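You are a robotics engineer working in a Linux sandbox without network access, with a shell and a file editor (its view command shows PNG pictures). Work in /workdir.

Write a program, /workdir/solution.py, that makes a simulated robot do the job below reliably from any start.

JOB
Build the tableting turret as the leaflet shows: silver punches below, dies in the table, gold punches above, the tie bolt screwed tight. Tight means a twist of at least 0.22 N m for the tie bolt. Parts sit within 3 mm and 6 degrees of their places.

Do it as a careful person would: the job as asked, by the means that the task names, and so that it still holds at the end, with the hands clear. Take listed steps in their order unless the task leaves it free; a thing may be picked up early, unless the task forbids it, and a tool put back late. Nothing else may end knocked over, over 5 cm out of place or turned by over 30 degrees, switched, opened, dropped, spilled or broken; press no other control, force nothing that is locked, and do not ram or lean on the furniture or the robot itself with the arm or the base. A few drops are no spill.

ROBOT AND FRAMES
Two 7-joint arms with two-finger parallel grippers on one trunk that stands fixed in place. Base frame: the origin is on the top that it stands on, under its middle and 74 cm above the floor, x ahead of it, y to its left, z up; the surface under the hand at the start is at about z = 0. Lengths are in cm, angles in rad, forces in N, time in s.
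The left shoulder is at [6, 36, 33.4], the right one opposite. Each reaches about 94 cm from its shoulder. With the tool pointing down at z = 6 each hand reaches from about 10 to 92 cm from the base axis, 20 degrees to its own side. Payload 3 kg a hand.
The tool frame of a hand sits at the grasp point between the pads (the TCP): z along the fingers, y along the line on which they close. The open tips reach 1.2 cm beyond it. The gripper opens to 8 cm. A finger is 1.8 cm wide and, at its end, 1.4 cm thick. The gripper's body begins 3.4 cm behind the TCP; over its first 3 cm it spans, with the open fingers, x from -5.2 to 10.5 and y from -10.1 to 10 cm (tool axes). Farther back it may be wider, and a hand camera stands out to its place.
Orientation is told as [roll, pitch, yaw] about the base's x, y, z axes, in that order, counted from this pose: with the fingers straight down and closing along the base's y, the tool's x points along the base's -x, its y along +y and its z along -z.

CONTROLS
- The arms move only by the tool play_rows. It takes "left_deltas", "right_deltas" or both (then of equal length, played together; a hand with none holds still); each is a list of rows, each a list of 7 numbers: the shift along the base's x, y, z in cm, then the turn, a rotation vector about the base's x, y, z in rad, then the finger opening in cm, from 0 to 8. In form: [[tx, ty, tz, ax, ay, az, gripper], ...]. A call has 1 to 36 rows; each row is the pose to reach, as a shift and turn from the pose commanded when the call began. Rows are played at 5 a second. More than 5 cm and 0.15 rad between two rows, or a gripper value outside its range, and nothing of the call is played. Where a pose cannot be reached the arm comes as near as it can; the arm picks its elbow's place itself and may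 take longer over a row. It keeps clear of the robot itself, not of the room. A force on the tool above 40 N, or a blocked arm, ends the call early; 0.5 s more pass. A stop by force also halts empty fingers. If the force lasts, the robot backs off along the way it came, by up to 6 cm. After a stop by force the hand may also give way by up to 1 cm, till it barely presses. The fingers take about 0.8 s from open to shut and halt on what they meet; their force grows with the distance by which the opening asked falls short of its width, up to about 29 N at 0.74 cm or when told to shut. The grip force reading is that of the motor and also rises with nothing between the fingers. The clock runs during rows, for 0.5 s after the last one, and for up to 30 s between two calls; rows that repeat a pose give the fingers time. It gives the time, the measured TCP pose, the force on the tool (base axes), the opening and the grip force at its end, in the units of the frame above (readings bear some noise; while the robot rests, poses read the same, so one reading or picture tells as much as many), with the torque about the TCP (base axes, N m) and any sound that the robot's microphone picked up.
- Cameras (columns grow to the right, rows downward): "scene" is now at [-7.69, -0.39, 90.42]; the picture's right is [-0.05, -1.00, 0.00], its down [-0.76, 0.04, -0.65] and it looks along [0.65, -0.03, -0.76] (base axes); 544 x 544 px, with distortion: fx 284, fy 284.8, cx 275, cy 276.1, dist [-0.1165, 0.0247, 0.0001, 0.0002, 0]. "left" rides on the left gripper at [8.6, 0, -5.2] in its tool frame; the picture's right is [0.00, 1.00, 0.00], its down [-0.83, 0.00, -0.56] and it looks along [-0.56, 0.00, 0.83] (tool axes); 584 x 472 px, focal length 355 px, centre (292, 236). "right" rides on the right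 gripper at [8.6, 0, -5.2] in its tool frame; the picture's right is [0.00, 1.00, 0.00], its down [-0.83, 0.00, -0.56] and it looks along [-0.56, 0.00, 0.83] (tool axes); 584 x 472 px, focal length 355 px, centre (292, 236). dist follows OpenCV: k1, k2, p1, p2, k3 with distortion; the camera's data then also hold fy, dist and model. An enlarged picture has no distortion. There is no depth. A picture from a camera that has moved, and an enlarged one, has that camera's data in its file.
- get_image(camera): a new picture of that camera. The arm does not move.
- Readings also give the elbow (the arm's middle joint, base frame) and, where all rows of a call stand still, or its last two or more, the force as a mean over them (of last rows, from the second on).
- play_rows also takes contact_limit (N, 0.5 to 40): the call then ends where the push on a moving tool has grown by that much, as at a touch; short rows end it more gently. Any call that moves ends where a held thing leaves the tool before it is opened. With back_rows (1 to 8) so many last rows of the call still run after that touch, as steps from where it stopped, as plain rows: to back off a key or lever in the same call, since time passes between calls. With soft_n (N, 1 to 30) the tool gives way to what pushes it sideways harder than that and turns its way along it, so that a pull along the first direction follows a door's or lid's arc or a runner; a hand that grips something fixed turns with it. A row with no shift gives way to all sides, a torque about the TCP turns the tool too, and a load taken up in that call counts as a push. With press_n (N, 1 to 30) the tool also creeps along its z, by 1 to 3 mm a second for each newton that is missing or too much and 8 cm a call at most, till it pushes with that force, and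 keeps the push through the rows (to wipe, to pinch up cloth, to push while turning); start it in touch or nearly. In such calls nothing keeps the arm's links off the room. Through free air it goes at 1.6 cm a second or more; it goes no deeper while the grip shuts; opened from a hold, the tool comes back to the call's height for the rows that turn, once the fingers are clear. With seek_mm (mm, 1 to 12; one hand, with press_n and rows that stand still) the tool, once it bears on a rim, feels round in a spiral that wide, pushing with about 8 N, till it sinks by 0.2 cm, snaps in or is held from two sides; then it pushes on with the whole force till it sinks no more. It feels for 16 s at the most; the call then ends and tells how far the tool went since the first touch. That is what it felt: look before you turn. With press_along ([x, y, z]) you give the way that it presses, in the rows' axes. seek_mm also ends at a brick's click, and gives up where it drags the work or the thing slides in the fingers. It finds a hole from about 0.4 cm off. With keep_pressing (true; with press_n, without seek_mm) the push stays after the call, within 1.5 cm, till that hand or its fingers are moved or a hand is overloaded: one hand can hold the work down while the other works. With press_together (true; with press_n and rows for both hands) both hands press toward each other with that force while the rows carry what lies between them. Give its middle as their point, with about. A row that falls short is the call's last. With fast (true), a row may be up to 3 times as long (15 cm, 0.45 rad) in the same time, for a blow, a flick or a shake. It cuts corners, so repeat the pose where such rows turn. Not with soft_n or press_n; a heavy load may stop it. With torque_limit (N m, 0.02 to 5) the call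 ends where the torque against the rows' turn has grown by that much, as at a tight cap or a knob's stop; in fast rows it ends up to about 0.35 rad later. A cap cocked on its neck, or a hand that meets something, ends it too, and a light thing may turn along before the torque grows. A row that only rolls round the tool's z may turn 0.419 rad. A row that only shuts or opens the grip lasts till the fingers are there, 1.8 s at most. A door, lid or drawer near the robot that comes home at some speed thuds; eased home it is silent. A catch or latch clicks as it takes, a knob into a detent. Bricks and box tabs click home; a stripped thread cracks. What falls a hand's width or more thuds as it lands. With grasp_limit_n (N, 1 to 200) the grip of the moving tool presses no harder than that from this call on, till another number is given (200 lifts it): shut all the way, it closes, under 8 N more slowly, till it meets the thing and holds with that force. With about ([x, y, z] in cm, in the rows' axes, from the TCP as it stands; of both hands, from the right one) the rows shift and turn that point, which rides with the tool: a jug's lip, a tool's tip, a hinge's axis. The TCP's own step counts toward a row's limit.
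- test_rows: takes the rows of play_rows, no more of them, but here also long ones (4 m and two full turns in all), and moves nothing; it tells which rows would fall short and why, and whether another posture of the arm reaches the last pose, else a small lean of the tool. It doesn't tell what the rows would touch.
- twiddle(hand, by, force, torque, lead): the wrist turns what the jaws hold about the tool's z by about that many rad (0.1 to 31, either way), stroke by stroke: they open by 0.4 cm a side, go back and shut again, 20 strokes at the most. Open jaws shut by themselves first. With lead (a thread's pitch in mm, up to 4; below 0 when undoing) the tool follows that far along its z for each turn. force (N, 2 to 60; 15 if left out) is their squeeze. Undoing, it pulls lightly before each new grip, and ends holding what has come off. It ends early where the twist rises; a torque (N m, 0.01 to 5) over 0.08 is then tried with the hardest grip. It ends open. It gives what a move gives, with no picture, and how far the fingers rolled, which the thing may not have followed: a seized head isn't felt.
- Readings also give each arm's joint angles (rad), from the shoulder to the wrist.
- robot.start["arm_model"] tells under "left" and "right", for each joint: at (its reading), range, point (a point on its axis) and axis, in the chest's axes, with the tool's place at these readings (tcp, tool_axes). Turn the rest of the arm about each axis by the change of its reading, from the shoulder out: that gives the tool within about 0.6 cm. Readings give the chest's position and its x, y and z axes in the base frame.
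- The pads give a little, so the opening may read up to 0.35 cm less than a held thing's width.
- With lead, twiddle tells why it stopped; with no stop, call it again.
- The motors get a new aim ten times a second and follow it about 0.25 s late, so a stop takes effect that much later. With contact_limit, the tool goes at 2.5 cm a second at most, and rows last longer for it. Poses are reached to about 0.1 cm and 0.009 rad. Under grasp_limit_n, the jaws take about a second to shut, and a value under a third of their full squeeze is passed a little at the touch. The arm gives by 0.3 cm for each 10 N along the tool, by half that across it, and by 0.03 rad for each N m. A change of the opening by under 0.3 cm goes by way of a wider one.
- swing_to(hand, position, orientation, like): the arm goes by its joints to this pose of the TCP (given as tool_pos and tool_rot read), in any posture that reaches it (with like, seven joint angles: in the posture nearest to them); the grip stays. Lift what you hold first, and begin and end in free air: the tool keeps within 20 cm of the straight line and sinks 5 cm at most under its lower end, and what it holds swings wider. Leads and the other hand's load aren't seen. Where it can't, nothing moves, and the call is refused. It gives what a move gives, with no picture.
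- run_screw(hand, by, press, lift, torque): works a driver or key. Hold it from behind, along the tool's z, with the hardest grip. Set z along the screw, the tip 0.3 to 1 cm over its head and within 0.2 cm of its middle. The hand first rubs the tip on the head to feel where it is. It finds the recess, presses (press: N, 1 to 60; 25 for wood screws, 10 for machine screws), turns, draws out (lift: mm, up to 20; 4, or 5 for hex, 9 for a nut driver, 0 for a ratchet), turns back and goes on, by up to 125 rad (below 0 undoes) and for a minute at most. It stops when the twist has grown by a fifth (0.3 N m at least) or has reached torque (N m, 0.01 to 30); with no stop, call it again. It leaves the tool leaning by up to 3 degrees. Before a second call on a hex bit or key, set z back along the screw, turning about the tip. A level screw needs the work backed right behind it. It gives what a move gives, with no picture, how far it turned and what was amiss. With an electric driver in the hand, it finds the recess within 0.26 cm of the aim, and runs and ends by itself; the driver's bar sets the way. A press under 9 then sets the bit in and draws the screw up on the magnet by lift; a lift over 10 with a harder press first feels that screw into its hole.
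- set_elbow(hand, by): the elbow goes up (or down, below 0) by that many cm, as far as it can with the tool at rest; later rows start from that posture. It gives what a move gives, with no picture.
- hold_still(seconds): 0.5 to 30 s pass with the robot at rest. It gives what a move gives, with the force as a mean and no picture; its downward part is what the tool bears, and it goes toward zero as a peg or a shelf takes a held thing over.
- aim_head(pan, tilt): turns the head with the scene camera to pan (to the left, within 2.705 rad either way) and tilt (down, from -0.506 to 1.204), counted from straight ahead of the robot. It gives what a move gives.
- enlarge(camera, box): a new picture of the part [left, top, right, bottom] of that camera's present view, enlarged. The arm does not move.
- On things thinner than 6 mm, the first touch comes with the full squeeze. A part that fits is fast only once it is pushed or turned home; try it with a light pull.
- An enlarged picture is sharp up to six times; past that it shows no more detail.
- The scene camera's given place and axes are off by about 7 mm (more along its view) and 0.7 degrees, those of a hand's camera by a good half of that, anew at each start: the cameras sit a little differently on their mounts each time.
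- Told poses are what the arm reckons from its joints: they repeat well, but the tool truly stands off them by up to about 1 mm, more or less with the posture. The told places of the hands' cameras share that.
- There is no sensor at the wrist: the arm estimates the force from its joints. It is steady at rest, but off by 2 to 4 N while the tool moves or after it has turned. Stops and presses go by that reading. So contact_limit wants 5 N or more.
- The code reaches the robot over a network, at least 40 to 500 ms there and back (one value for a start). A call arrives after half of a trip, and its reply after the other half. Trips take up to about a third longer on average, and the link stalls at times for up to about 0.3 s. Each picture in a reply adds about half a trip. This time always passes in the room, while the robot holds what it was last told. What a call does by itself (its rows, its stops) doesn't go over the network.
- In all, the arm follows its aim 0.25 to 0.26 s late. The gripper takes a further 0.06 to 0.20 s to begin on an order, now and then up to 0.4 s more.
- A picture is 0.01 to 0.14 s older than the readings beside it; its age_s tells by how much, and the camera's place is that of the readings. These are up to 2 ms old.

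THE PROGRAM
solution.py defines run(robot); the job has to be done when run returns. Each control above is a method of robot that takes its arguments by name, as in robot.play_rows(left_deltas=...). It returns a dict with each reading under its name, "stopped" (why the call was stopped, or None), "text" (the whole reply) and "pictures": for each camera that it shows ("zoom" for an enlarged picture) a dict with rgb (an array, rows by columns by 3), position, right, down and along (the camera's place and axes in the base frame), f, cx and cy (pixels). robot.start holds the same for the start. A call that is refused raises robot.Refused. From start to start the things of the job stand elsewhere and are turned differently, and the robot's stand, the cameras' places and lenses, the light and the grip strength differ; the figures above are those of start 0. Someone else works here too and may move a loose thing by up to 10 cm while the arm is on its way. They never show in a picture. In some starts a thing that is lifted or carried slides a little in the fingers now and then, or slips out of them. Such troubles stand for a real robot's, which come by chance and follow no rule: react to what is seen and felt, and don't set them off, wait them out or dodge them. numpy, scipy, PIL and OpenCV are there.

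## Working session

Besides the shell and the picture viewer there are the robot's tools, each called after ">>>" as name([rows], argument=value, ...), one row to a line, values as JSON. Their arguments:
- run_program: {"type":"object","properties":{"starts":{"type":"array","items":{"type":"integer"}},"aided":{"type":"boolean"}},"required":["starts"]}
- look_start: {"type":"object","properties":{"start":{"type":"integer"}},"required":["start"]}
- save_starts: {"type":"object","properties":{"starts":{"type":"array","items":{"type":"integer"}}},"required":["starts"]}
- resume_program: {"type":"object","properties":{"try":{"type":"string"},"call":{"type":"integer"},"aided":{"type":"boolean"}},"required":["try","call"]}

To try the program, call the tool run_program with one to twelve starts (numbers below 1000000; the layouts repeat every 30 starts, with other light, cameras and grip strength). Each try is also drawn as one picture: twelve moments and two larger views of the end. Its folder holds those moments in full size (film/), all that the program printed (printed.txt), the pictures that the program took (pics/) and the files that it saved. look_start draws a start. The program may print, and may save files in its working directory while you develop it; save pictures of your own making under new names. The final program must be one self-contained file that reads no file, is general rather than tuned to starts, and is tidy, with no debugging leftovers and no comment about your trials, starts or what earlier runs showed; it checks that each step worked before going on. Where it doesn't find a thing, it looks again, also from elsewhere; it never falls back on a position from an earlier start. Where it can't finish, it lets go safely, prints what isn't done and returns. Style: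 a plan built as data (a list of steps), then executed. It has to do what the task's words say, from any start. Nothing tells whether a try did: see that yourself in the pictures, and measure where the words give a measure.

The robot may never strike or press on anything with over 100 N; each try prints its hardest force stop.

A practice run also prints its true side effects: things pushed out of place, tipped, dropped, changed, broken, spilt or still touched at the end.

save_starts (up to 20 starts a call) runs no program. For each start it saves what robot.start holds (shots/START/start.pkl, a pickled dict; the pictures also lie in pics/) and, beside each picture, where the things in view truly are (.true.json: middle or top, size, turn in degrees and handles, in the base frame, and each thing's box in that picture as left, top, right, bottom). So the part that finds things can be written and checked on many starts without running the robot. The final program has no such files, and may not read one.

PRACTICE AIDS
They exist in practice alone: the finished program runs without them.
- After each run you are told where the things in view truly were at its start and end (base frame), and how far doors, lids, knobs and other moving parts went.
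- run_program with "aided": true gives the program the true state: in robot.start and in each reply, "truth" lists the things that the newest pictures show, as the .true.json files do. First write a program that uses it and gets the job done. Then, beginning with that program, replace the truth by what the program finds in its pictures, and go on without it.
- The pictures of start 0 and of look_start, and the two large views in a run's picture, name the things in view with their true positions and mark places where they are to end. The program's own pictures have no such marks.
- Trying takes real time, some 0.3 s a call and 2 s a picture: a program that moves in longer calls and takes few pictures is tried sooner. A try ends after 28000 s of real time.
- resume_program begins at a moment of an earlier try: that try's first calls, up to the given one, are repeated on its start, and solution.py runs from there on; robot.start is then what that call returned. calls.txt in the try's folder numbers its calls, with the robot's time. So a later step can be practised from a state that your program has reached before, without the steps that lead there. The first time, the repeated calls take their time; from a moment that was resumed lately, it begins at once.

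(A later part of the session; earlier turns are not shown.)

```bash
cd /workdir && cat src/f_grasp.py src/g_scene.py
```

```text
# ---------------------------------------------------------------- choosing a grasp

SPINS = np.array([turn(angle * Z) for angle in around(24)])
STAND_OFF = 7.0             # from this far back the hand's camera has the grasp point in its middle
HOVER = 3.0                 # a held part waits this far above its hole
PLAY = 1.4                  # the fingers open this much wider than what they close on


@dataclass(eq=False)
class Hold:
    """A way to hold a part."""
    tool: np.ndarray            # the tool's pose in the part's frame
    width: float
    cost: float = 0.0
    short: float = 0.0          # held so, the part has to be let go this far above its seat
    wide: float = 0.0           # the widest section that the fingers pass on their way
    hanging: bool = False       # bears the part only while that hangs straight down

    @property
    def opening(self):
        return max(self.width, self.wide) + PLAY


def holds(floor, width, degrees, cost=0.0, **more):
    """Holds across a round section, the fingers above the height floor, at these tilts of the tool."""
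    return [Hold(pose((floor + 1.2 * np.cos(t) + 0.9 * abs(np.sin(t))) * Z) @ turn(t * Y) @ DOWN,
                 width, cost + 1.3 * abs(t), **more) for t in np.radians(degrees)]


def side_holds(height, width, past, degrees, cost=0.0, **more):
    """Holds from the side at this height, the fingers reaching so far past the part's axis."""
    return [Hold(pose((1.2 * np.sin(t) + np.sign(t) * (0.9 * abs(np.cos(t)) - past), 0, height)) @ turn(t * Y) @ DOWN,
                 width, cost + 0.5 * abs(np.cos(t)), **more) for t in np.radians(degrees)]


def shank_holds(heights, width, past):
    """Holds by which a rod that lies in a tight spot may still be got at."""
    return [hold for height in heights for hold in side_holds(height, width, past, ACROSS, 3 + 0.3 * abs(height - 7))]


TILTS = (0, 15, 30, 45, -15, -30)
ACROSS = (60, 75, 90, 105, 120, -60, -75, -90, -105, -120)
HOLDS = {
    BASE: holds(9.6, 3.0, TILTS),
    TABLE: holds(4.3, 3.0, TILTS + (55,)) + side_holds(6.5, 3.0, 0.7, (30, 37, 45, 55), 2.0),
    GUIDE: holds(2.4, 3.0, TILTS + (55,)) + side_holds(4.0, 3.0, 0.7, (30, 37, 45, 55), 2.0),
    DIE: holds(1.2, 3.0, TILTS, short=1.2) + holds(0.3, 3.0, TILTS + (52,))
    + side_holds(1.7, 3.0, 1.2, (45, 55), 1.0) + side_holds(2.0, 3.0, 0.7, (30, 37, 45, 55), 2.0),
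    LOWER: holds(11.1, 1.1, TILTS, hanging=True) + side_holds(8.6, 1.9, 0.7, (45, 60, 75, 90, -45, -60), 1.5)
    + shank_holds((3, 6, 9), 1.9, 0.55),
    UPPER: holds(10.1, 1.9, (0,), wide=2.5, hanging=True) + holds(11.8, 2.5, TILTS, 0.3, hanging=True)
    + side_holds(10.3, 1.9, 0.7, (60, 75, 90, -60, -75), 1.5, wide=2.5, short=2.0)
    + shank_holds((4.5, 7.5, 10.5), 1.9, 0.55),
    BOLT: holds(11.7, 3.5, TILTS) + side_holds(12.8, 3.5, 1.35, (45, -45) + ACROSS)
    + side_holds(9.6, 0.8, 1.1, (75, 90, 105, 120, -75, -90, -105, -120), 1.0, short=3.0)
    + side_holds(13.3, 3.5, 0.8, (30, 45, 60, -45), 3.0) + shank_holds((1.5, 3, 4.5, 7), 0.8, 0.4),
}


def rate_holds(arm, choices, places, lift, things):
    """What it costs to take or leave a part at a place, for each hold and each spin about the part's axis.

    The postures are those before the grasp, at it and with the part lifted.
    """
    tools = np.array([place @ SPINS @ hold.tool for hold, place in zip(choices, places)])
    paths = np.stack([tools @ pose(-back * Z) for back in (STAND_OFF, 4, 2, 0)]
                     + [pose(up * Z) @ tools for up in (lift / 2, lift)], axis=2)
    near = [thing for thing in things if thing.distance(tools[:, 0, :3, 3]).min() < 30 + lift]
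    room = np.zeros(tools.shape[:2])
    for hold, path, row in zip(choices, paths, room):
        balls = hand_balls(hold.opening)
        row[:] = hand_room(path[:, 3], balls, [])
        for stops in ([3], slice(None)):
            if (row > 0).any():
                row[row > 0] = hand_room(path[row > 0][:, stops], balls, near).min(1)
    costs, postures = np.full(room.shape, np.inf), np.zeros(room.shape + (3, 7))
    costs[room > 0], postures[room > 0] = arm.rate(paths[room > 0][:, (0, 3, 5)], things)
    return costs + tightness(room, 0.6), postures


def lift_of(thing):
    return thing.place.depth + 1.5 if thing.host else HOVER


def rate_taking(arm, thing, things):
    choices = HOLDS[thing.kind]
    costs, postures = rate_holds(arm, choices, [thing.pose] * len(choices), lift_of(thing), things)
    return costs + [[np.inf if hold.hanging and not thing.upright else hold.cost] for hold in choices], postures


def possible(ratings):
    return any(np.isfinite(costs).any() for costs, _ in ratings.values())


def rate_leaving(arm, choices, place, things):
    shorts = [min(hold.short, place.depth) for hold in choices]
    places = [pose(short * Z) @ place.pose for short in shorts]
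    return rate_holds(arm, choices, places, place.depth + HOVER - min(shorts), things)


@dataclass
class Grasp:
    cost: float
    arm: Arm
    hold: Hold
    posture: np.ndarray


def cheapest_grasp(choices, ratings):
    """The best of the holds and spins that were rated for each arm, or None if there is none."""
    grasps = []
    for arm, (costs, postures) in ratings.items():
        costs = costs + arm.effort(postures[:, :, 0])
        index, spin = np.unravel_index(costs.argmin(), costs.shape)
        hold = replace(choices[index], tool=SPINS[spin] @ choices[index].tool)
        grasps.append(Grasp(costs[index, spin], arm, hold, postures[index, spin, 0]))
    return min((grasp for grasp in grasps if np.isfinite(grasp.cost)), key=lambda grasp: grasp.cost, default=None)


def carrying_grasp(kind, takings, leavings, keyed):
    """The cheapest grasp with which one arm can take a part and leave it; a keyed part fits by quarter turns."""
    misfit = np.where(keyed * (np.subtract.outer(*[np.arange(len(SPINS))] * 2) % (len(SPINS) // 4)), np.inf, 0)
    ratings = {}
    for arm, (take, before) in takings.items():
        leave, after = leavings[arm]
        carry = 0.12 * norm((before[:, :, None, 2] - after[:, None, :, 2]) * JOINT_WEIGHTS, axis=-1)
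        ratings[arm] = take + (carry + misfit + leave[:, None]).min(2), before
    return cheapest_grasp(HOLDS[kind], ratings)


# ---------------------------------------------------------------- keeping track of the things

VIEWS = np.array([turn(azimuth * Z) @ turn(tilt * Y) @ turn(roll * Z) @ DOWN for tilt in (0, 0.3, 0.55, 0.8)
                  for azimuth in around(8 if tilt else 1) for roll in around(8)])
SWEEP = [np.array([x, y, 0]) for x, y in ((0, 24), (0, 0), (0, -24), (14, -36), (14, 36), (-14, 14), (-14, -14))]
STOCK = {LOWER_RACK: (LOWER, LOWER_SLOTS), UPPER_RACK: (UPPER, UPPER_SLOTS)}


def slots(rack):
    return [Place(pose((x, 0, SLOT_FLOOR)), rack, rack.kind.face - SLOT_FLOOR) for x in STOCK[rack.kind][1]]


def area_round(point, reach):
    return np.clip([point[:2] - reach, point[:2] + reach], *BENCH)


def distinct(things):
    """The things in the order of their support, without those that stand where a surer one does."""
    kept = []
    for thing in sorted(things, key=lambda thing: -thing.support):
        if all(norm(thing.middle - other.middle) > 2.5 for other in kept):
            kept.append(thing)
    return kept


def clearance(thing, others):
    """The room between a part and the other things; below zero if they overlap."""
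    centres = apply(thing.pose, thing.kind.balls[:, :3])
    return min((other.distance(centres) - thing.kind.balls[:, 3]).min() for other in others if other is not thing)


class Scene:
    """What stands on the bench, and the looking that keeps this up to date."""

    def __init__(self, robot):
        self.things = [Thing(POLE, pose())]
        self.arms = [Arm(name, robot, self.things) for name in ("left", "right")]
        for arm, other in zip(self.arms, self.arms[::-1]):
            arm.other = other
            self.things.append(Thing(PEDESTAL, pose(arm.kinematics.shoulder * [1, 1, 0])))
        self.lost = []              # things that are not where they were
        self.zone = BENCH           # the part of the bench that belongs to this job

    def all(self, *kinds):
        return [thing for thing in self.things if thing.kind in kinds]

    def solid(self, *but):
        return [thing for thing in self.things if thing.kind not in (UNSEEN, BEHIND_LEAFLET) and thing not in but]

    def look(self, point, distance, earlier=()):
        """A picture of a point from this distance, and from elsewhere than the earlier pictures."""
        cameras, ways = pose(point) @ VIEWS @ pose(-distance * Z), -VIEWS[:, :3, 2]
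        bias = 2.5 * np.arccos(ways[:, 2].clip(0, 1))
        for picture in earlier:
            bias += 4 * np.exp(-(norm(ways - unit(picture.eye - point), axis=1) / 0.3) ** 2)
        for thing in self.solid():
            bias += 3 * thing.hides(cameras[:, :3, 3], point + Z, 0.3)
        options = []
        for arm in self.arms:
            costs, postures = arm.rate_poses(cameras @ inv(arm.lens.mount))
            options.append((np.min(costs + bias), arm, postures[np.argmin(costs + bias)]))
        cost, arm, posture = min(options, key=lambda option: option[0])
        if np.isinf(cost):
            raise Trouble("no camera can be brought to look there")
        arm.travel(posture)
        return arm.picture()

    # -- the first look round

    def survey(self):
        """Finds the racks and the leaflet, calibrates the cameras on the racks, and finds the loose parts."""
        unseen = Thing(UNSEEN, pose(28 * Z))
        self.things[:] = self.all(POLE, PEDESTAL) + [unseen]
        for arm in self.arms:
            arm.lens.error = np.zeros(7)
            arm.line(pose(max(44 - arm.tool[2, 3], 0) * Z) @ arm.aim, 20)
        views = (self.look(BENCH.mean(0) @ [X, Y] + offset, 55) for offset in SWEEP)
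        overview = [next(views) for _ in range(3)]
        for kind, (punch, _) in STOCK.items():
            rack, = self.discover(kind, 1, BENCH, overview, views, self.judge_rack)
            self.things += [Thing(punch, slot.pose, slot) for slot in slots(rack)]
        middle = np.mean([rack.pose[:3, 3] for rack in self.all(*STOCK)], axis=0)
        leaflet, = self.discover(LEAFLET, 1, area_round(middle, 22), overview, views,
                                 lambda guess, _: self.judge_apart(guess, overview))
        self.things.append(Thing(BEHIND_LEAFLET, leaflet.pose))
        unseen.pose = pose(15 * Z)

        middle -= 16 * leaflet.pose[:3, 1]
        self.zone, close_ups = area_round(middle, np.array([36, 60])), []
        views = (self.look(middle - offset, 46) for offset in SWEEP)
        for arm in self.arms[::-1]:
            overview.append(next(views))
            close_ups += self.circle_rack(arm)
        overview.append(next(views))
        self.calibrate(overview + close_ups, 2.0)
        fit(leaflet, overview, self.solid(), 1.5)
        for kind, count in ((BASE, 1), (TABLE, 1), (GUIDE, 1), (TRAY, 0), (DIE, 4), (BOLT, 1)):
            self.discover(kind, count, self.zone, overview, views,
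                          lambda guess, picture: self.judge_part(guess, picture, overview + close_ups))
        self.calibrate(overview + close_ups, 0.45)
        self.things.remove(unseen)

    def discover(self, kind, count, area, overview, views, judge):
        """Adds the things of a kind that the overview shows, taking more views until there are so many."""
        others, guesses, searched = self.solid(), [], 0
        while True:
            for picture in overview[searched:]:
                for rest in [lying(kind), pose()] if kind is BOLT else [pose()]:
                    guesses += [(guess, picture) for guess in search(kind, rest, picture, area, others, 5 + 2 * count)]
            for guess, picture in guesses:
                guess.support = judge(guess, picture)
            found, searched = [], len(overview)
            DEBUG(kind.name, [(t.middle.round(1).tolist(), round(np.degrees(heading(t.pose))), round(float(t.support), 2)) for t in distinct([g for g, _ in guesses])[:count + 2]])
            for guess in distinct([guess for guess, _ in guesses]):
                if guess.support > 0.6 and (not kind.stack or clearance(guess, others) > -1):
                    found.append(guess)
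            if len(found) >= count:
                self.things += found[:max(count, 1)]
                return found[:count]
            overview += [view for view in [next(views, None)] if view]
            if len(overview) == searched:
                raise Trouble(f"{count - len(found)} {kind.name} could not be found")

    def judge_rack(self, rack, picture):
        punches = [Thing(STOCK[rack.kind][0], slot.pose) for slot in slots(rack)]
        stock = np.mean([fit(punch, [picture], [rack] + punches, 0.3) for punch in punches])
        return (0.7 * fit(rack, [picture], self.solid() + punches, 0.3) + 0.3 * stock) ** 2

    def judge_apart(self, thing, pictures):
        """How well the pictures bear a thing out if each of them may have it in a slightly different place."""
        twins = [fit_nearby(thing, [picture], self.solid(), 1.2) for picture in pictures]
        shares = [visible_edges(picture, thing, self.solid())[2] + 1e-6 for picture in pictures]
        return np.average([twin.support for twin in twins], weights=shares)

    def judge_part(self, part, picture, pictures):
        if part.kind is BOLT and part.upright:
            top = pose(apply(part.pose, [BOLT.height * Z])[0])
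            tips = [turn(lean * np.array([np.cos(a), np.sin(a), 0])) for lean in np.arange(0, 0.25, 0.015)
                    for a in around(60)]
            scan(part, top @ tips @ pose(-BOLT.height * Z), pictures, self.solid())
            return fit(part, pictures, self.solid(), 0.3, FREE)
        if part.kind is DIE and any(tray.distance(part.pose[None, :3, 3] + 0.1 * Z) < 0 for tray in self.all(TRAY)):
            ray = picture.eye - part.middle
            part.pose = pose(TRAY_FLOOR * ray / ray[2]) @ part.pose
        return fit(part, pictures, self.solid(), 0.4)

    def circle_rack(self, arm):
        """Pictures of a rack from several sides and heights."""
        rounds = []
        for rack in self.all(*STOCK):
            way = rack.middle - arm.kinematics.shoulder
            rounds.append(arm.rate_poses(np.array([
                pose(rack.pose[:3, 3] + z * Z) @ turn((np.arctan2(way[1], way[0]) + arm.side * angle) * Z) @ DOWN
                for angle, z in ((1.6, 24), (0, 24), (-1.6, 24), (-3.1, 24), (-3.1, 38))])))
        costs, postures = min(rounds, key=lambda option: option[0].clip(0, 3).sum())
        pictures = []
        for posture in postures[np.isfinite(costs)]:
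            arm.travel(posture)
            pictures.append(arm.picture())
        return pictures

    def calibrate(self, pictures, reach):
        """Corrects the cameras' mounts and the things' places until all pictures agree."""
        sightings, others = [], self.solid()
        for picture in pictures:
            for thing in self.all(*STOCK, *PLATES, UPPER, LOWER):
                if visible_edges(picture, thing, others)[2] > 0.4 and (reach < 1 or thing.kind is not LOWER):
                    twin = fit_nearby(thing, [picture], others, reach)
                    if twin.support > 0.7:
                        sightings += [replace(s, thing=thing) for s in sight(picture, twin, self.solid(thing), 0.1)]
        if len(sightings) < 8:
            raise Trouble("the cameras could not be calibrated")
        for width in (3, 1, 0.3, 0.2):
            adjust(sightings, width, ON_TABLE, [arm.lens for arm in self.arms])
        DEBUG("calibrated", len(sightings), [(a.lens.error * [1, 1, 1, 100, 100, 100, 100]).round(2).tolist() for a in self.arms])

    # -- checking and finding again

    def group(self, thing):
        return [other for other in self.things if (other.host or other) is (thing.host or thing)]

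    def shift(self, thing, new_pose):
        """Moves a thing together with what it is joined to."""
        move = new_pose @ inv(thing.pose)
        for other in self.group(thing):
            other.pose = move @ other.pose

    def confirm(self, thing, picture):
        """Refines the place of a part that is about to be taken."""
        twin = fit_nearby(thing, [picture], self.solid(), 0.45)
        DEBUG("   seen", r2(twin.support), "moved", r2(twin.middle - thing.middle), SPY.true(twin))
        if twin.support < 0.5:
            self.lose(thing)
            raise Trouble(f"the {thing.kind.name} is not where it was")
        if thing.upright and not thing.kind.period:
            twin.pose = pose(twin.middle - thing.middle) @ thing.pose
        thing.pose = twin.pose

    def confirm_host(self, host, picture):
        """Refines the place of the turret or a rack, if the picture shows enough of it."""
        share = visible_edges(picture, host, self.solid())[2]
        twin = fit_nearby(host, [picture], self.solid(), 0.3)
        DEBUG("   host", r2(share), r2(twin.support), "moved", r2(twin.middle - host.middle), SPY.true(twin))
        if twin.support > 0.5:
            self.shift(host, twin.pose)
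        elif share > 0.5:
            self.lose(host)
            raise Trouble(f"the {host.kind.name} is not where it was")

    def confirm_rest(self, thing, place, picture):
        """Checks that a part that was let go rests at its place, from elsewhere too if the picture leaves doubt."""
        pictures, others = [picture], self.solid(thing)
        for _ in range(2):
            twin = replace(thing)
            if place.host:
                scan(twin, shifts(Z, -0.6, min(place.depth, 5) + 0.5, 0.05) @ twin.pose, pictures, others)
                fit(twin, pictures, others, 0.2, IN_HOLE)
            else:
                twin = fit_nearby(twin, pictures, others, 0.9)
            DEBUG("   rest", r2(twin.support), "moved", r2(twin.middle - thing.middle), SPY.true(thing))
            if twin.support > 0.55 and abs((twin.middle - thing.middle)[2]) < 0.3:
                thing.pose, thing.place = (thing.pose, place) if place.host else (twin.pose, None)
                return
            pictures.append(self.look(thing.middle, 26, pictures))
        self.lose(thing)
        raise Trouble(f"the {thing.kind.name} did not come to rest at its place")

    def lose(self, thing):
        if thing not in self.lost:
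            self.lost.append(thing)

    def find_lost(self):
        while self.lost:
            self.find(self.lost[0])
            del self.lost[0]

    def find(self, thing):
        raise SystemExit("lost " + thing.kind.name)
```

```bash
cd /workdir && cat src/h_job.py
```

```text
# ---------------------------------------------------------------- the work

@dataclass(frozen=True)
class Seat:
    """Where a kind of part goes in the turret."""
    height: float               # of its underside
    guide: Kind                 # the plate whose hole or spigot it meets first
    depth: float                # how far it goes on from there
    count: int = 1


SEATS = {LOWER: Seat(1.2, BASE, 2.4, 4), TABLE: Seat(12.44, BASE, 2.2), DIE: Seat(13.22, TABLE, 2.22, 4),
         GUIDE: Seat(19.44, TABLE, 0.7), BOLT: Seat(13.0, GUIDE, 10.85), UPPER: Seat(14.54, GUIDE, 7.1, 4)}
BOLT_PITCH_MM, BOLT_TRAVEL, BOLT_TORQUE = 1.25, 0.52, 0.38
DRAG_LIFT, NUDGE = 0.5, 6.0
UPRIGHT_REACH, TILTED_REACH = 76.0, 82.5        # from a shoulder, for work on top of the turret


class Job:
    """The skills with which the turret is built."""

    def __init__(self, robot):
        self.scene = Scene(robot)
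        self.arms, self.things = self.scene.arms, self.scene.things
        self.site = None            # where the turret is built
        self.doubt = 0.0            # after failed tries, this much chance goes into the choice of a grasp
        self.random = np.random.default_rng(0)

    @property
    def base(self):
        return self.scene.all(BASE)[0]

    def loose(self, kind):
        return [thing for thing in self.scene.all(kind) if thing.host is not self.base]

    def seats(self, kind):
        """The open seats for a kind of part, the farthest first."""
        seat = SEATS[kind]
        places = [Place(pose(station + seat.height * Z), self.base, seat.depth)
                  for station in (STATIONS if seat.count > 1 else [0 * Z])]
        taken = [thing.place.offset for thing in self.scene.all(kind) if thing.host is self.base]
        side = np.sign(sum(thing.middle[1] for thing in self.loose(kind)))
        return sorted((place for place in places if all(norm((place.offset - T)[:2, 3]) > 1 for T in taken)),
                      key=lambda place: place.pose[:2, 3] @ [-1, 0.5 * side])

    # -- choosing

    def takings(self, thing, things=None):
        others = [other for other in things or self.things if other is not thing]
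        ratings = {arm: rate_taking(arm, thing, others) for arm in self.arms}
        for costs, _ in ratings.values():
            costs += self.doubt * (self.random.random(costs.shape) + self.random.random((len(costs), 1)))
        return ratings

    def leavings(self, place, *parts):
        return {arm: rate_leaving(arm, HOLDS[parts[0].kind], place, arm.obstacles(*parts)) for arm in self.arms}

    def awkwardness(self, thing, spots):
        """How hard a part would be to take from each of these spots on the bench."""
        room = np.min([other.distance(spots + z * Z) for other in self.things if other is not thing for z in (0.3, 8)],
                      axis=0) - thing.kind.radius
        reach = np.array([norm((spots - arm.kinematics.shoulder)[:, :2], axis=1) for arm in self.arms])
        costs = 0.5 * (np.abs(reach - 58) - 16).clip(0).min(0) - room.clip(0, 10)
        return np.where((room < 1) | (norm(spots - self.site, axis=1) < 17), np.inf, costs)

    def resting_places(self, thing):
        """Free places where a part can be put down and taken up anew, the handiest first."""
        if thing.kind is UPPER:
            return [slot for slot in slots(self.scene.all(UPPER_RACK)[0])
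                    if clearance(Thing(UPPER, pose(slot.depth * Z) @ slot.pose), self.scene.solid(thing)) > -0.3]
        spots = spots_in(self.scene.zone + [[6, 10], [-6, -10]], 2)
        costs = self.awkwardness(thing, spots) + 0.05 * norm(spots - thing.middle, axis=1)
        rests = [turn(angle * Z) @ lying(BOLT) for angle in around(4)] if thing.kind is BOLT else [pose()]
        return [Place(pose(spot) @ rest) for spot in spots[cheapest(spots, costs, 8, 10)] for rest in rests
                if clearance(Thing(thing.kind, pose(spot) @ rest), self.scene.solid(thing)) > 1]

    def relay(self, thing, takings, leavings=None):
        """A grasp and a resting place for a part, such that it can go on from there to be left so; or None."""
        for place in self.resting_places(thing) if possible(takings) else []:
            grasp = carrying_grasp(thing.kind, takings, self.leavings(place, thing), False)
            if grasp and leavings:
                others = [other for other in self.things if other is not thing]
                onward = self.takings(Thing(thing.kind, place.pose, place), others)
                grasp = carrying_grasp(thing.kind, onward, leavings, thing.kind in PLATES) and grasp
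            if grasp:
                return grasp, place
        return None

    def choose(self, kind):
        """The part to be moved next, its grasp, and the seat or resting place that it goes to; or None."""
        parts = {thing: self.takings(thing) for thing in self.loose(kind)}
        parts = {thing: takings for thing, takings in parts.items() if possible(takings)}
        for seat in self.seats(kind) if parts else []:
            leavings = self.leavings(seat, *parts)
            grasps = {thing: carrying_grasp(kind, takings, leavings, kind in PLATES)
                      for thing, takings in parts.items() if possible(leavings)}
            for thing in sorted(grasps, key=lambda part: (bool(part.host), grasps[part].cost if grasps[part] else 99)):
                way = (grasps[thing], seat) if grasps[thing] else self.relay(thing, parts[thing], leavings)
                if way:
                    return thing, *way
        return None

    def foresee(self, move):
        """With the base moved so: the parts that no hand could take in their turn, and the seats that want a relay."""
        things = [thing for thing in self.things if thing is not self.base] + [Thing(BASE, pose(move) @ self.base.pose)]
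        stranded, remote = [], []
        for kind in SEATS:
            takings = {part: self.takings(part, things) for part in self.loose(kind) if not part.host}
            takers = [arm for arm in self.arms if any(possible({arm: rating[arm]}) for rating in takings.values())]
            stranded += [part for part in takings if not possible(takings[part])]
            things = [thing for thing in things if thing not in self.loose(kind)]
            for seat in self.seats(kind):
                seat = Place(pose(move) @ seat.pose, None, seat.depth)
                if takers and not possible({arm: rate_leaving(arm, HOLDS[kind], seat, things) for arm in takers}):
                    remote.append(seat)
                things.append(Thing(kind, seat.pose))
        return stranded, remote

    def in_the_way(self, thing, move):
        """The things that a part would run into if it slid so."""
        stops = [replace(thing, pose=pose(share * move + 0.1 * Z) @ thing.pose) for share in np.linspace(0, 1, 9)]
        rooms = {other: [clearance(stop, [other]) for stop in stops] for other in self.scene.solid(thing)}
        return [other for other, room in rooms.items() if min(room) < min(room[0] - 0.05, 0.5)]

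    # -- handling

    def take(self, thing, grasp, lift):
        arm, hold = grasp.arm, grasp.hold
        DEBUG("take", thing.kind.name, r2(thing.middle, 1), arm.name, "cost", r2(grasp.cost), "w", hold.width, "tilt", round(180 - np.degrees(lean(hold.tool))))
        arm.opening = max(arm.opening, hold.opening)
        arm.travel(grasp.posture)
        self.scene.confirm(thing, arm.picture())
        goal = thing.pose @ hold.tool
        arm.opening = hold.opening
        if not (arm.line(goal @ pose(-4 * Z), 4) and arm.line(goal, contact_limit=10)):
            if norm((goal - arm.tool)[:3, 3]) > 0.4:
                self.scene.lose(thing)
                raise Trouble(f"the {arm.name} hand did not get to the {thing.kind.name}")
        arm.fingers(0)
        DEBUG("   shut", arm.width, "err", r2((arm.tool - goal)[:3, 3]), "F", r2(arm.force, 1))
        if abs(arm.width - hold.width) > 0.4:
            self.scene.lose(thing)
            raise Trouble(f"the fingers did not close on the {thing.kind.name}")
        tool = inv(thing.pose) @ arm.tool
        centred = tool @ pose((inv(tool) @ hold.tool)[:3, 3] * Y)
        arm.held, arm.hold = thing, replace(hold, tool=pose(centred[:3, 3], hold.tool[:3, :3]))
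        thing.place = None
        if not arm.line(pose(lift * Z) @ arm.aim, 6):
            raise Trouble(f"the {thing.kind.name} did not come up")

    def put(self, arm, place):
        thing, hold = arm.held, arm.hold
        costs, postures = (rated[0] for rated in rate_leaving(arm, [hold], place, arm.obstacles()))
        costs += 1.5 * arm.effort(postures[:, 2])
        if thing.kind in PLATES and place.host:
            costs[np.arange(len(SPINS)) % (len(SPINS) // 4) > 0] = np.inf
        if np.isinf(costs.min()):
            raise Trouble(f"there is no room to put the {thing.kind.name} down")
        DEBUG("   put", r2(place.pose[:3, 3], 1), "cost", r2(costs.min()))
        arm.travel(postures[costs.argmin(), 2])
        picture = arm.picture()
        DEBUG("   held", SPY.true(thing), "w", arm.width, "F", r2(arm.force, 1))
        if place.host:
            guide = self.scene.all(SEATS[thing.kind].guide)[0] if place.host is self.base else place.host
            self.scene.confirm_host(guide, picture)
        goal = place.pose @ SPINS[costs.argmin()] @ arm.hold.tool
        self.lower(arm, goal, place.depth, min(hold.short, place.depth))
        self.release(arm)
        thing.pose = place.pose @ SPINS[costs.argmin()]
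        self.scene.confirm_rest(thing, place, arm.picture())

    def lower(self, arm, goal, depth, short):
        """Lowers the held part until it bears or is so much short of its goal, feeling for the hole if need be."""
        def above(height):
            return pose(height * Z) @ goal

        arm.line(above(depth + 1.2), 5)
        end = short or -0.4
        for _ in range(3):
            for height, speed in ((max(depth - 0.7, end), 1.0), (end, 2.0)):
                if arm.aim[2, 3] > goal[2, 3] + height + 0.05 and not arm.line(above(height), speed, contact_limit=8):
                    break
            left = arm.tool[2, 3] - goal[2, 3] - short
            DEBUG("   lowered; left", r2(left), "err", r2((arm.tool - goal)[:2, 3]), "F", r2(arm.force, 1))
            if left < 0.3 or not depth:
                return
            arm.stay(3, press_n=10, seek_mm=4, press_along=[0, 0, -1])
            arm.aim = arm.tool
            goal = pose((arm.tool - goal)[:3, 3] * [1, 1, 0]) @ goal
        raise Trouble(f"the {arm.held.kind.name} did not go in")

    def release(self, arm):
        arm.held = None
        arm.fingers(arm.hold.opening)
        arm.line(arm.aim @ pose(-STAND_OFF * Z))

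    def move(self, thing, grasp, place):
        self.take(thing, grasp, lift_of(thing))
        self.put(grasp.arm, place)

    def drag(self, thing, move):
        """Slides a part straight along the bench, and tells whether a hand could do that."""
        choices, ratings = HOLDS[thing.kind], {}
        for arm in self.arms:
            stops = [[pose(share * move) @ thing.pose] * len(choices) for share in np.linspace(0, 1, 5)]
            costs, postures = map(np.array, zip(*[
                rate_holds(arm, choices, places, DRAG_LIFT, arm.obstacles(thing)) for places in stops]))
            costs[:, np.abs(np.diff(postures[..., 1, :], axis=0)).max((0, 3)) > 0.7] = np.inf
            ratings[arm] = costs.max(0) + [[hold.cost] for hold in choices], postures[0]
        grasp = cheapest_grasp(choices, ratings)
        if grasp:
            arm, place = grasp.arm, Place(pose(move) @ thing.pose)
            self.take(thing, grasp, DRAG_LIFT)
            DEBUG('   drag', r2(move[:2], 1))
            arm.line(pose(move) @ arm.aim, 2.5, contact_limit=20)
            arm.line(pose(-DRAG_LIFT * Z) @ arm.aim, 1)
            self.release(arm)
            self.scene.confirm_rest(thing, place, arm.picture())
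        return bool(grasp)

    def nudge(self, rod):
        """Pushes one end of a lying rod sideways into the open, and tells whether a hand could do that."""
        ends = apply(rod.pose, [1.5 * Z, (rod.kind.height - 1.5) * Z]) * [1, 1, 0]
        pushes = [(end, way * unit(np.cross(rod.pose[:3, 2], Z))) for end in ends for way in (-1, 1)]
        costs = self.awkwardness(rod, np.array([end + NUDGE * way for end, way in pushes]))
        balls = hand_balls(0)
        tools = np.array([pose((0.15 - hand_room(view, balls, [])) * Z) @ view for view in VIEWS])
        for index in np.argsort(costs)[:np.isfinite(costs).sum()]:
            (end, way), others = pushes[index], self.arms[0].obstacles(rod)
            stops = [pose(end + on * way + up * Z) @ turn(np.arctan2(way[1], way[0]) * Z)
                     for on, up in ((-1.9, HOVER), (-1.9, 0), (NUDGE / 2 - 1.6, 0), (NUDGE - 1.3, 0), (NUDGE - 1.6, HOVER))]
            paths = np.stack([stop @ tools for stop in stops], axis=1)
            paths = paths[(hand_room(paths, balls, others).min(1) > 0) & (hand_room(paths[:, 1], balls, [rod]) > 0.1)]
            rated = [(arm, *arm.rate(paths, others)) for arm in self.arms]
            arm, rating, postures = min(rated, key=lambda option: option[1].min(initial=np.inf))
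            if np.isfinite(rating).any():
                DEBUG('   drag nudge', r2(end), r2(way), r2(rating.min()))
                arm.fingers(0)
                arm.travel(postures[rating.argmin(), 0])
                self.scene.lose(rod)
                for tool in paths[rating.argmin(), 1:]:
                    arm.line(tool, 2, contact_limit=10)
                return True
        return False

    def recover(self):
        """Frees the hands after a step went wrong."""
        for arm in self.arms:
            thing = arm.held
            for place in self.resting_places(thing)[:8] if thing else []:
                if arm.held and arm.gripping:
                    with suppress(Trouble):
                        arm.line(pose(max(0.5, 2 - clearance(thing, self.scene.solid())) * Z) @ arm.aim, 5)
                        self.put(arm, place)
            if arm.held:
                self.scene.lose(thing)
                arm.held = None
            if not arm.opening:
                arm.fingers(max(arm.width + PLAY, 3))
            if arm.room(arm.q[None])[0] < 1:
                arm.line(arm.aim @ pose(-5 * Z))

    # -- the steps

    def survey(self):
        self.scene.survey()

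    def bring_base_within_reach(self):
        """Slides the base as little as lets a hand stand upright over it and leaves the loose parts within reach."""
        moves = spots_in([[-20, -20], [4, 20]], 0.5)
        sites, loose = self.base.pose[:3, 3] + moves, self.scene.all(TABLE, GUIDE, DIE, BOLT)
        near, far = np.sort([norm((sites - arm.kinematics.shoulder)[:, :2], axis=1) for arm in self.arms], axis=0)
        costs = 3 + norm(moves, axis=1) + 2 * (near - UPRIGHT_REACH + 2).clip(0)
        for other in self.scene.solid(self.base):
            costs[other.distance(sites + 0.8 * Z) < BASE.radius + 0.8] += 6 if other in loose else np.inf
        costs = np.where(moves.any(1), costs, 0) + np.where(near > UPRIGHT_REACH, np.inf, (far - TILTED_REACH).clip(0))
        options = []
        for index in cheapest(moves, costs, 3, 16):
            if not options or costs[index] < min(options)[0]:
                stranded, remote = self.foresee(moves[index])
                DEBUG("site", r2(moves[index]), r2(costs[index]), [t.kind.name for t in stranded], len(remote))
                options.append((costs[index] + 8 * len(stranded) + 8 * len(remote), index))
        for _, index in sorted(options):
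            self.site, blocking = sites[index], self.in_the_way(self.base, moves[index])
            if not moves[index].any() or (all(other in loose and self.put_aside(other) for other in blocking)
                                          and self.drag(self.base, moves[index])):
                return
        raise Trouble("the turret base cannot be brought within reach")

    def put_aside(self, thing):
        """Carries a part to a handier place, and tells whether a hand could do that."""
        relay = self.relay(thing, self.takings(thing))
        if relay:
            self.move(thing, *relay)
        return bool(relay)

    def lay_out(self):
        """Moves aside the parts that the growing turret would put out of reach."""
        for thing in self.foresee(0 * X)[0]:
            self.put_aside(thing)

    def install(self, kind, count):
        """Seats parts of a kind until so many of them are in the turret."""
        for _ in range(6):
            if SEATS[kind].count - len(self.seats(kind)) >= count:
                return
            choice = self.choose(kind)
            if choice:
                self.move(*choice)
            elif any(self.nudge(rod) for rod in self.loose(kind) if kind in RODS and not rod.upright):
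                self.scene.find_lost()
            else:
                break
        raise Trouble(f"no {kind.name} can be taken to its seat")

    def tighten(self):
        bolt, = self.scene.all(BOLT)
        hold, options = holds(11.9, 3.5, (0,))[0], []
        for arm in self.arms:
            costs, postures = (rated[0] for rated in rate_holds(arm, [hold], [bolt.pose], 1, arm.obstacles(bolt)))
            costs += 0.3 * np.abs(postures[:, 1, 6] - (arm.kinematics.low[6] + arm.kinematics.high[6]) / 2)
            options.append((costs.clip(0, 9).mean(), costs.min(), arm, costs.argmin(), postures))
        _, cost, arm, spin, postures = min(options, key=lambda option: option[0])
        if np.isinf(cost):
            raise Trouble("no hand can stand upright over the tie bolt")
        arm.travel(postures[spin, 0])
        self.scene.confirm_host(self.scene.all(GUIDE)[0], arm.picture())
        goal = bolt.pose @ SPINS[spin] @ hold.tool
        arm.opening = hold.opening
        if not (arm.line(goal @ pose(-2.5 * Z), 5) and arm.line(goal, contact_limit=10)):
            raise Trouble("the hand did not get to the tie bolt's knob")
        for _ in range(4):
            reply = arm.call("twiddle", hand=arm.name, by=31, force=15, torque=BOLT_TORQUE, lead=BOLT_PITCH_MM)
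            if reply["stopped"]:
                break
        arm.aim, arm.opening = arm.tool, max(float(arm.width), hold.opening)
        arm.line(pose(STAND_OFF * Z) @ arm.aim)
        if "torque" not in str(reply["stopped"]):
            raise Trouble("the tie bolt did not come tight")
        place = Place(pose((SEATS[BOLT].height - BOLT_TRAVEL) * Z), self.base, SEATS[BOLT].depth + BOLT_TRAVEL)
        bolt.pose = place.pose
        self.scene.confirm_rest(bolt, place, arm.picture())

    def stand_clear(self):
        for arm in self.arms:
            arm.park()


# ---------------------------------------------------------------- the plan

@dataclass(frozen=True)
class Step:
    what: str
    skill: callable
    arguments: tuple = ()


def fitting(kind):
    count = SEATS[kind].count
    return [Step(f"fit {kind.name} {k} of {count}" if count > 1 else f"fit the {kind.name}", Job.install, (kind, k))
            for k in range(1, count + 1)]


PLAN = [
    Step("find the parts", Job.survey),
    Step("bring the turret base within reach", Job.bring_base_within_reach),
    Step("lay out the parts within reach", Job.lay_out),
    *fitting(LOWER),
    *fitting(TABLE),
    *fitting(DIE),
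    *fitting(GUIDE),
    *fitting(BOLT),
    Step("screw the tie bolt tight", Job.tighten),
    *fitting(UPPER),
]
STAND_CLEAR = Step("take the hands clear", Job.stand_clear)
TRIES = 6


def carry_out(job, step):
    """Does one step, with further tries after trouble, and tells whether it worked."""
    for attempt in range(TRIES):
        job.doubt = 0.6 * max(attempt - 1, 0)
        DEBUG("STEP", step.what, keep(job, step))
        try:
            if step is not STAND_CLEAR:
                job.scene.find_lost()
            step.skill(job, *step.arguments)
            return True
        except Trouble as trouble:
            print(f"{step.what}: {trouble}")
            DEBUG("TROUBLE", trouble, keep(job, step))
            with suppress(Trouble):
                job.recover()
    return False


def run(robot):
    job = Job(robot)
    for index, step in enumerate(PLAN):
        if not carry_out(job, step):
            print("Not done: " + "; ".join(later.what for later in PLAN[index:]))
            break
    else:
        print("The turret is built.")
    if not carry_out(job, STAND_CLEAR):
        print(f"Not done: {STAND_CLEAR.what}")
```

```bash
cd /workdir && cat my/build.sh my/ed.py my/load.py my/spy.py my/dev.py my/resume.py my/mock.py my/rehearse.py my/t17.py my/held.py my/slides.py
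```

```text
#!/bin/bash
cd /workdir; cat src/*.py "$@" > solution.py; python -c "import ast;ast.parse(open('solution.py').read())"
def sub(f,a,b,n=1):
    s=open(f).read(); assert a in s,(f,a); open(f,'w').write(s.replace(a,b,n))
def between(f,a,b,new):
    s=open(f).read(); i=s.index(a); j=s.index(b,i) if b else len(s); open(f,'w').write(s[:i]+new+s[j:])
A,B,C,D,E,F,G,H=['/workdir/src/'+n+'.py' for n in 'a_head b_things c_kin d_vision e_motion f_grasp g_scene h_job'.split()]
import glob,pickle,time,sys
exec(''.join(open(f).read() for f in sorted(glob.glob('/workdir/src/*.py'))))
def draw(pic,things,others=(),col=(255,0,0),im=None,s=1):
    if im is None: im=cv2.resize(pic.rgb.clip(0,255).astype(np.uint8),None,fx=s,fy=s,interpolation=cv2.INTER_CUBIC)
    for t in things:
        for u,v in pic.project(visible_edges(pic,t,others)[0]): cv2.circle(im,(int(((u+.5)*s-.5)*8),int(((v+.5)*s-.5)*8)),4,col,-1,cv2.LINE_AA,3)
    return im
def sheet(ims,cols=3,out='/workdir/my/m.png'):
    h=max(i.shape[0] for i in ims);w=max(i.shape[1] for i in ims);M=np.zeros((h*((len(ims)+cols-1)//cols),w*cols,3),np.uint8)
    for k,i in enumerate(ims): M[h*(k//cols):h*(k//cols)+i.shape[0],w*(k%cols):w*(k%cols)+i.shape[1]]=i
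    cv2.imwrite(out,M[...,::-1])
S0=pickle.load(open('/workdir/shots/1/start.pkl','rb'))
def toolof(st,h): return pose(st[h+'_tool_pos'],Rotation.from_euler('xyz',st[h+'_tool_rot']).as_matrix())@DOWN
def mklens(): return {h:Lens(S0['pictures'][h],toolof(S0,h)) for h in('left','right')}
KN={k.name:k for k in (BASE,TABLE,GUIDE,LOWER,UPPER,DIE,BOLT)}
import os,json
np.set_printoptions(linewidth=200,suppress=True)
if os.path.exists('/workdir/my/m.png'): os.remove('/workdir/my/m.png')
def picfiles(run): return sorted([f for f in glob.glob(run+'/pics/*.png') if '/000_' not in f],key=lambda f:int(f.split('/')[-1].split('_')[0]))
def logpics(run):
    D=pickle.load(open(f'/workdir/runs/{run}/log.pkl','rb'));st=D['start'];L={h:Lens(S0['pictures'][h] if 'pictures' not in st or h not in st['pictures'] else st['pictures'][h],toolof(st if h in st.get('pictures',{}) else S0,h)) for h in('left','right')};P=[]
    for i,(k,a,r) in enumerate(D['log']):
        if k=='get_image' and a['camera'] in L:
            p=Picture(r['pictures'][a['camera']],L[a['camera']],st[a['camera']+'_width']);p.n=i+1;p.truth=r.get('truth');P.append(p)
        elif isinstance(r,dict) and 'left_width' in r: st=r
    import re,ast
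    c=re.findall(r'calibrated \d+ (.*)',open(f'/workdir/runs/{run}/debug.txt').read())
    if c:
        for h,e in zip(L,ast.literal_eval(c[-1])): L[h].error=np.array(e)/[1,1,1,100,100,100,100]
    return P
def crop(p,point,half=9,size=380,things=()):
    c=p.project(np.array([point],float))[0];r=half*p.f/norm(p.eye-point);s=size/2/r
    im=cv2.warpAffine(p.rgb.clip(0,255).astype(np.uint8),np.array([[s,0,size/2-s*c[0]],[0,s,size/2-s*c[1]]]),(size,size),flags=cv2.INTER_CUBIC)
    for t in things:
        for u,v in (p.project(visible_edges(p,t,())[0])-c)*s+size/2: cv2.circle(im,(int(u*8),int(v*8)),6,(255,0,0),-1,cv2.LINE_AA,3)
    return cv2.putText(im,str(getattr(p,'n','')),(3,16),0,.6,(255,255,0),2)
def seeing(P,point): return sorted([p for p in P if p.sample(p.free,np.array([point],float))[0]],key=lambda p:norm(p.eye-point))
import pickle,time,traceback
KN={k.name:k for k in (BASE,TABLE,GUIDE,LOWER,UPPER,DIE,BOLT)}
def r2(v,n=2): return np.round(v,n).tolist()
SPY=None; OFFLINE='S0' in globals(); OUT=None if OFFLINE else open('debug.txt','w',1)
def DEBUG(*a): print(f'[{SPY.n} {SPY.st["time"]:.0f}s cpu{time.process_time():.0f}]',*a,file=OUT)
class Spy:
    def __init__(s,r):
        global SPY; SPY=s
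        s.r=r; s.start=r.start; s.Refused=r.Refused; s.truth=r.start.get('truth'); s.log=[]; s.n=0; s.st=r.start
    def __getattr__(s,k):
        def f(**a):
            s.n+=1
            try: r=getattr(s.r,k)(**a)
            except s.Refused as e:
                s.log.append((k,a,str(e))); raise
            if r.get('truth') is not None and k=='get_image': s.truth=r['truth']
            s.log.append((k,a,r if k=='get_image' else {x:v for x,v in r.items() if x!='pictures'}))
            if 'time' in r and k!='get_image':
                s.st=r
                ex=[l[:150] for l in r['text'].split('\n') if l and not l.startswith(('left_','right_','time','chest','head pan','left joints','right joints')) and 'as much as was asked' not in l]
                if ex: DEBUG('    #',k,ex)
            return r
        return f
    def true(s,thing,truth=None):
        c=[t for t in truth or s.truth or [] if t['name']==thing.kind.name]
        if not c: return None
        t=min(c,key=lambda t:norm(t['centre']-thing.middle))
        return 'off',r2(thing.middle-t['centre']),'tilt',t['tilt'],*(['yaw',round(np.degrees(wrap(heading(thing.pose)-np.radians(t['yaw']),QUARTER)),1)] if thing.kind.period else [])
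    def save(s):
        if not OFFLINE: pickle.dump(dict(start=s.start,log=s.log),open('log.pkl','wb')); pickle.dump(STATES,open('states.pkl','wb'))
import io,zlib,base64
class Keeper(pickle.Pickler):
    def persistent_id(s,o):
        if isinstance(o,Spy): return 'SPY'
        if isinstance(o,Kind): return [k for k,v in globals().items() if v is o][0]
        if isinstance(o,type) and globals().get(o.__name__) is o and o is not Rotation: return o.__name__
class Loader(pickle.Unpickler):
    def persistent_load(s,k): return globals()[k]
STATES={}
def keep(job,step):
    f=io.BytesIO(); Keeper(f).dump((job,step.what)); STATES.setdefault(SPY.n,zlib.compress(f.getvalue())); return ''
def restore(b): return Loader(io.BytesIO(zlib.decompress(b))).load()


def run(robot,real=run):
    R=Spy(robot)
    try:
        if 'RESUME' in globals():
            global Job,PLAN
            R.n=RESUME[0]; job,what=restore(base64.b64decode(RESUME[1])); PLAN=PLAN[[s.what for s in PLAN].index(what):][:RESUME[2]]
            DEBUG("calibrated",0,[(a.lens.error * [1, 1, 1, 100, 100, 100, 100]).round(2).tolist() for a in job.arms])
            with suppress(Trouble): job.recover()
            Job.__init__=lambda s,r:s.__dict__.update(job.__dict__)
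        real(R)
    except SystemExit as e: print('EXIT',e)
    finally: R.save()
# resume.py run call [steps] [extra files]: builds a solution.py that goes on from a kept state
import sys,pickle,base64,os
S=pickle.load(open(f'/workdir/runs/{sys.argv[1]}/states.pkl','rb'));n=int(sys.argv[2])
open('/tmp/res.py','w').write(f'\nRESUME={(n,base64.b64encode(S[n]),int(sys.argv[3]) if len(sys.argv)>3 else 99)!r}\n')
os.system('/workdir/my/build.sh my/spy.py /tmp/res.py my/dev.py '+' '.join(sys.argv[4:]))
# kinematic stand-in for the robot: no physics, blank pictures
class Mock:
    class Refused(Exception): pass
    def __init__(s,n):
        import json
        s.start=pickle.load(open(f'/workdir/shots/{n}/start.pkl','rb'))
        s.start['truth']=json.load(open(f'/workdir/shots/{n}/pics/000_scene.true.json'))['things']
        s.st={k:v for k,v in s.start.items() if k!='pictures'}; s.st['text']=''
        s.K={h:Kinematics(s.start['arm_model'][h],s.start['chest position']) for h in('left','right')}
        s.M={h:inv(toolof(s.st,h))@camera_pose(s.start['pictures'][h]) for h in s.K}; s.calls=0
    def put(s,h,T,q):
        s.st=dict(s.st); s.st[h+'_tool_pos']=T[:3,3].tolist(); s.st[h+'_tool_rot']=roll_pitch_yaw(T@DOWN); s.st[h+'_joint angles']=list(q); s.calls+=1; s.st['time']+=2; return s.st
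    def swing_to(s,hand,position,orientation,like):
        T=pose(position,Rotation.from_euler('xyz',orientation).as_matrix())@DOWN
        assert np.allclose(T,s.K[hand].tool(np.array([like]))[0],atol=1e-3)
        return s.put(hand,T,like)
    def play_rows(s,left_deltas=None,right_deltas=None,**k):
        h,r=('left',left_deltas[-1]) if left_deltas else('right',right_deltas[-1]); T=toolof(s.st,h)
        T=pose(T[:3,3]+r[:3],(turn(r[3:6])@T)[:3,:3]); q=np.array(s.st[h+'_joint angles'])
        q,ok=s.K[h].solve([T],s.K[h].swivel(q),q)
        if not ok[0]: print('MOCK: row out of reach',h,T[:3,3])
        s.put(h,T,q[0]); s.st[h+'_width']=r[6] if r[6]>0 else getattr(s,'shut',lambda h:0)(h); return s.st
    def get_image(s,camera):
        C=toolof(s.st,camera)@s.M[camera]; p=dict(s.start['pictures'][camera],position=C[:3,3],right=C[:3,0],down=C[:3,1],along=C[:3,2]); p['rgb']=p['rgb']*0
        return dict(pictures={camera:p},truth=s.start['truth'])
    def enlarge(s,camera,box): return dict(pictures={'zoom':s.get_image(camera)['pictures'][camera]},truth=s.start['truth'])
# runs the plan on the kinematic mock with perfect vision
exec(open('/workdir/my/load.py').read())
for f in('mock','spy'): exec(open(f'/workdir/my/{f}.py').read())
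import re,ast
SV={}
for blk in re.split(r'\n(?=\d+ L)',open('/workdir/my/survey.txt').read()):
    SV[int(blk.split()[0])]={m[1]:ast.literal_eval(m[2]) for m in re.finditer(r'     ([a-z ]+) (\[\(.*\)\]) ',blk)}
def world(n):
    tr=SV[n];W=[]
    for k in (BASE,TABLE,GUIDE,DIE):
        W+=[Thing(k,pose([*c[:2],0.4*(k is DIE and c[2]>1.3)])@turn(np.radians(y)*Z)) for c,y,_ in tr[k.name]]
    while sum(t.kind is DIE for t in W)<4: W.append(Thing(DIE,pose((17.9,48.6,0))))
    for k,rk in((LOWER,LOWER_RACK),(UPPER,UPPER_RACK)):
        c=np.array([t[0] for t in tr[k.name]]);d=c[3]-c[0];c=c.mean(0) if k is LOWER else c[2]
        r=Thing(rk,pose([*c[:2],0])@turn(np.arctan2(d[1],d[0])*Z));W+=[r]+[Thing(k,s.pose,s) for s in slots(r)]
    T=pose((49,-3,0))@turn(QUARTER*Z) if W[0].pose[0,3]>50 else pose((51,1,0))@turn(-QUARTER*Z)
    for f in glob.glob(f'/workdir/runs/*_start{n}/world.pkl'):
        w=dict(pickle.load(open(f,'rb')));T=w['leaflet'];W.append(Thing(TRAY,w['tray']))
    W+=[Thing(LEAFLET,T),Thing(BEHIND_LEAFLET,T)]
    c,y,t=tr['tie bolt'][0]
    W.append(Thing(BOLT,pose([*c[:2],0])@turn(np.radians(y-90)*Z)@(lying(BOLT) if t>40 else pose())))
    for f in glob.glob(f'/workdir/runs/*_start{n}/world.pkl'): W[-1].pose=w['tie bolt']
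    return W
def go(n,mod=None):
    R=Spy(Mock(n))
    def survey(s):
        s.things+=world(n); b=s.all(BASE)[0].pose[0,3]; s.zone=area_round(np.array([76 if b>50 else 25,0]),np.array([36,60]))
        if mod: mod(s)
    Scene.survey=survey
    def find(s,t):
        a=min(s.arms,key=lambda a:a.tool[2,3]);k,p=apply(t.pose,[12.6*Z,1.5*Z]);g=a.tool[:3,3]+1.6*unit((a.tool[:3,3]-p)*[1,1,0])
        t.pose=pose(k)@turn((np.arctan2(*(g-k)[1::-1])-np.arctan2(*(p-k)[1::-1]))*Z)@pose(-k)@t.pose
    Scene.find=find
    def conf(s,t,p): pass
    def rest(s,t,pl,p): t.place=pl if pl.host else None
    Scene.confirm=Scene.confirm_host=conf;Scene.confirm_rest=rest;Arm.picture=lambda s:None
    def take(s,t,g,l,real=TAKE): R.r.shut=lambda h:g.hold.width; real(s,t,g,l)
    Job.take=take
    Mock.twiddle=lambda s,**k:dict(s.st,stopped='torque')
    run(R)
TAKE=Job.take;TRIES=2
if sys.argv[0].endswith('rehearse.py'):
  for n in map(int,sys.argv[1:]):
    OUT=open(f'/tmp/reh{n}.txt','w',1); t=time.time(); print('==',n,end=' ')
    try: go(n)
    except (Exception,SystemExit): traceback.print_exc(-2)
    L=open(f'/tmp/reh{n}.txt').read()
    print('   ',re.findall(r'drag .*',L),SPY.n,'calls',round(time.time()-t),'s',' '.join(f'{m[0][0]}{m[1][0]}{m[2][0].upper()}{m[4]}({float(m[3]):.1f})' for m in re.findall(r'take (\w+) (\w+) \[.*\] (\w+) cost (\S+) w \S+ tilt (\S+)',L)),flush=True)
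exec(open('/workdir/my/load.py').read())
import re
def heldpics(run):
    P={p.n:p for p in logpics(run)};out=[]
    for l in open(f'/workdir/runs/{run}/debug.txt'):
        m=re.search(r'\] take (\w+ \w+)',l)
        if m: k=KN[m[1]]
        m=re.match(r'\[(\d+) .*   held',l)
        if m and k is not BASE:
            p=P[int(m[1])];tool=p.told_pose@inv(p.lens.told_mount)
            t=min([t for t in p.truth if t['name']==k.name],key=lambda t:norm(t['centre']-tool[:3,3]+(5*Z if k in RODS else 0)))
            if t['tilt']<30: out.append((p,tool,Thing(k,pose(t['centre'])@turn(np.radians(t['yaw'])*Z)@pose(-k.height/2*Z)),t))
    return out
if sys.argv[0].endswith('t17.py'):
    H=heldpics('023_start28');H2=heldpics('023_start27')
    print([h[2].kind.name for h in H])
    sheet([cv2.resize(draw(p,[t]),None,fx=.8,fy=.8,interpolation=cv2.INTER_AREA) for p,_,t,_ in [H[0],H[4],H[5],H[9],H[10],H[11],H2[4],H2[-1],H[-1]]])
import re,sys,ast,numpy as np
for f in sys.argv[1:]:
    take=None;n=0
    for l in open(f+'/debug.txt'):
        if '] take' in l: take=l.strip()
        m=re.search(r"held \('off', (\[.*?\]), 'tilt', (\d+)",l)
        if m:
            n+=1
            if np.linalg.norm(ast.literal_eval(m[1]))>.33 or 1<int(m[2])<75: print(f.split('/')[-1],re.sub(r'\[\d+ .*?\] take','',take),'|',l.split()[0],m[1],m[2])
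    print(f,n)
# lists changes of the held part's true pose in the tool frame, call by call
exec(open('/workdir/my/load.py').read())
for run in sys.argv[1:]:
    D=pickle.load(open(f'{run}/log.pkl','rb'));last={};G=[];nh=0
    for i,(k,a,r) in enumerate(D['log']):
        if k=='get_image' or isinstance(r,str) or not r.get('truth'): continue
        for h in('left','right'):
            if r[h+'_grip_force']<10 or k=='twiddle': last.pop(h,None); continue
            T=toolof(r,h)
            if r[h+'_width']<.3:
                if h in last: print(' ',i+1,k,'LOST',last.pop(h)[0],'t',r['time'])
                continue
            c=[t for t in r['truth'] if t['name'] in KN and (h not in last or t['name']==last[h][0])]
            if not c: continue
            t=min(c,key=lambda t:norm(apply(inv(T),[t['centre']])[0]-last[h][1]) if h in last else norm((t['centre']-T[:3,3])*[1,1,.3]))
            p=apply(inv(T),[t['centre']])[0];G.append(r[h+'_grip_force']);nh+=h not in last
            if h in last and norm(p-last[h][1])>.22 and 'seek_mm' not in a and 'contact_limit' not in a: print(' ',i+1,k,t['name'],'t',r['time'],'moved in tool',(p-last[h][1]).round(2),'at',p.round(1),'tilt',last[h][2],t['tilt'],'up',T[2,:3].round(2),'w',r[h+'_width'])
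            last[h]=(t['name'],p,t['tilt'])
    print(run,'grip',np.median(G) if G else 0,'holds',nh)
```

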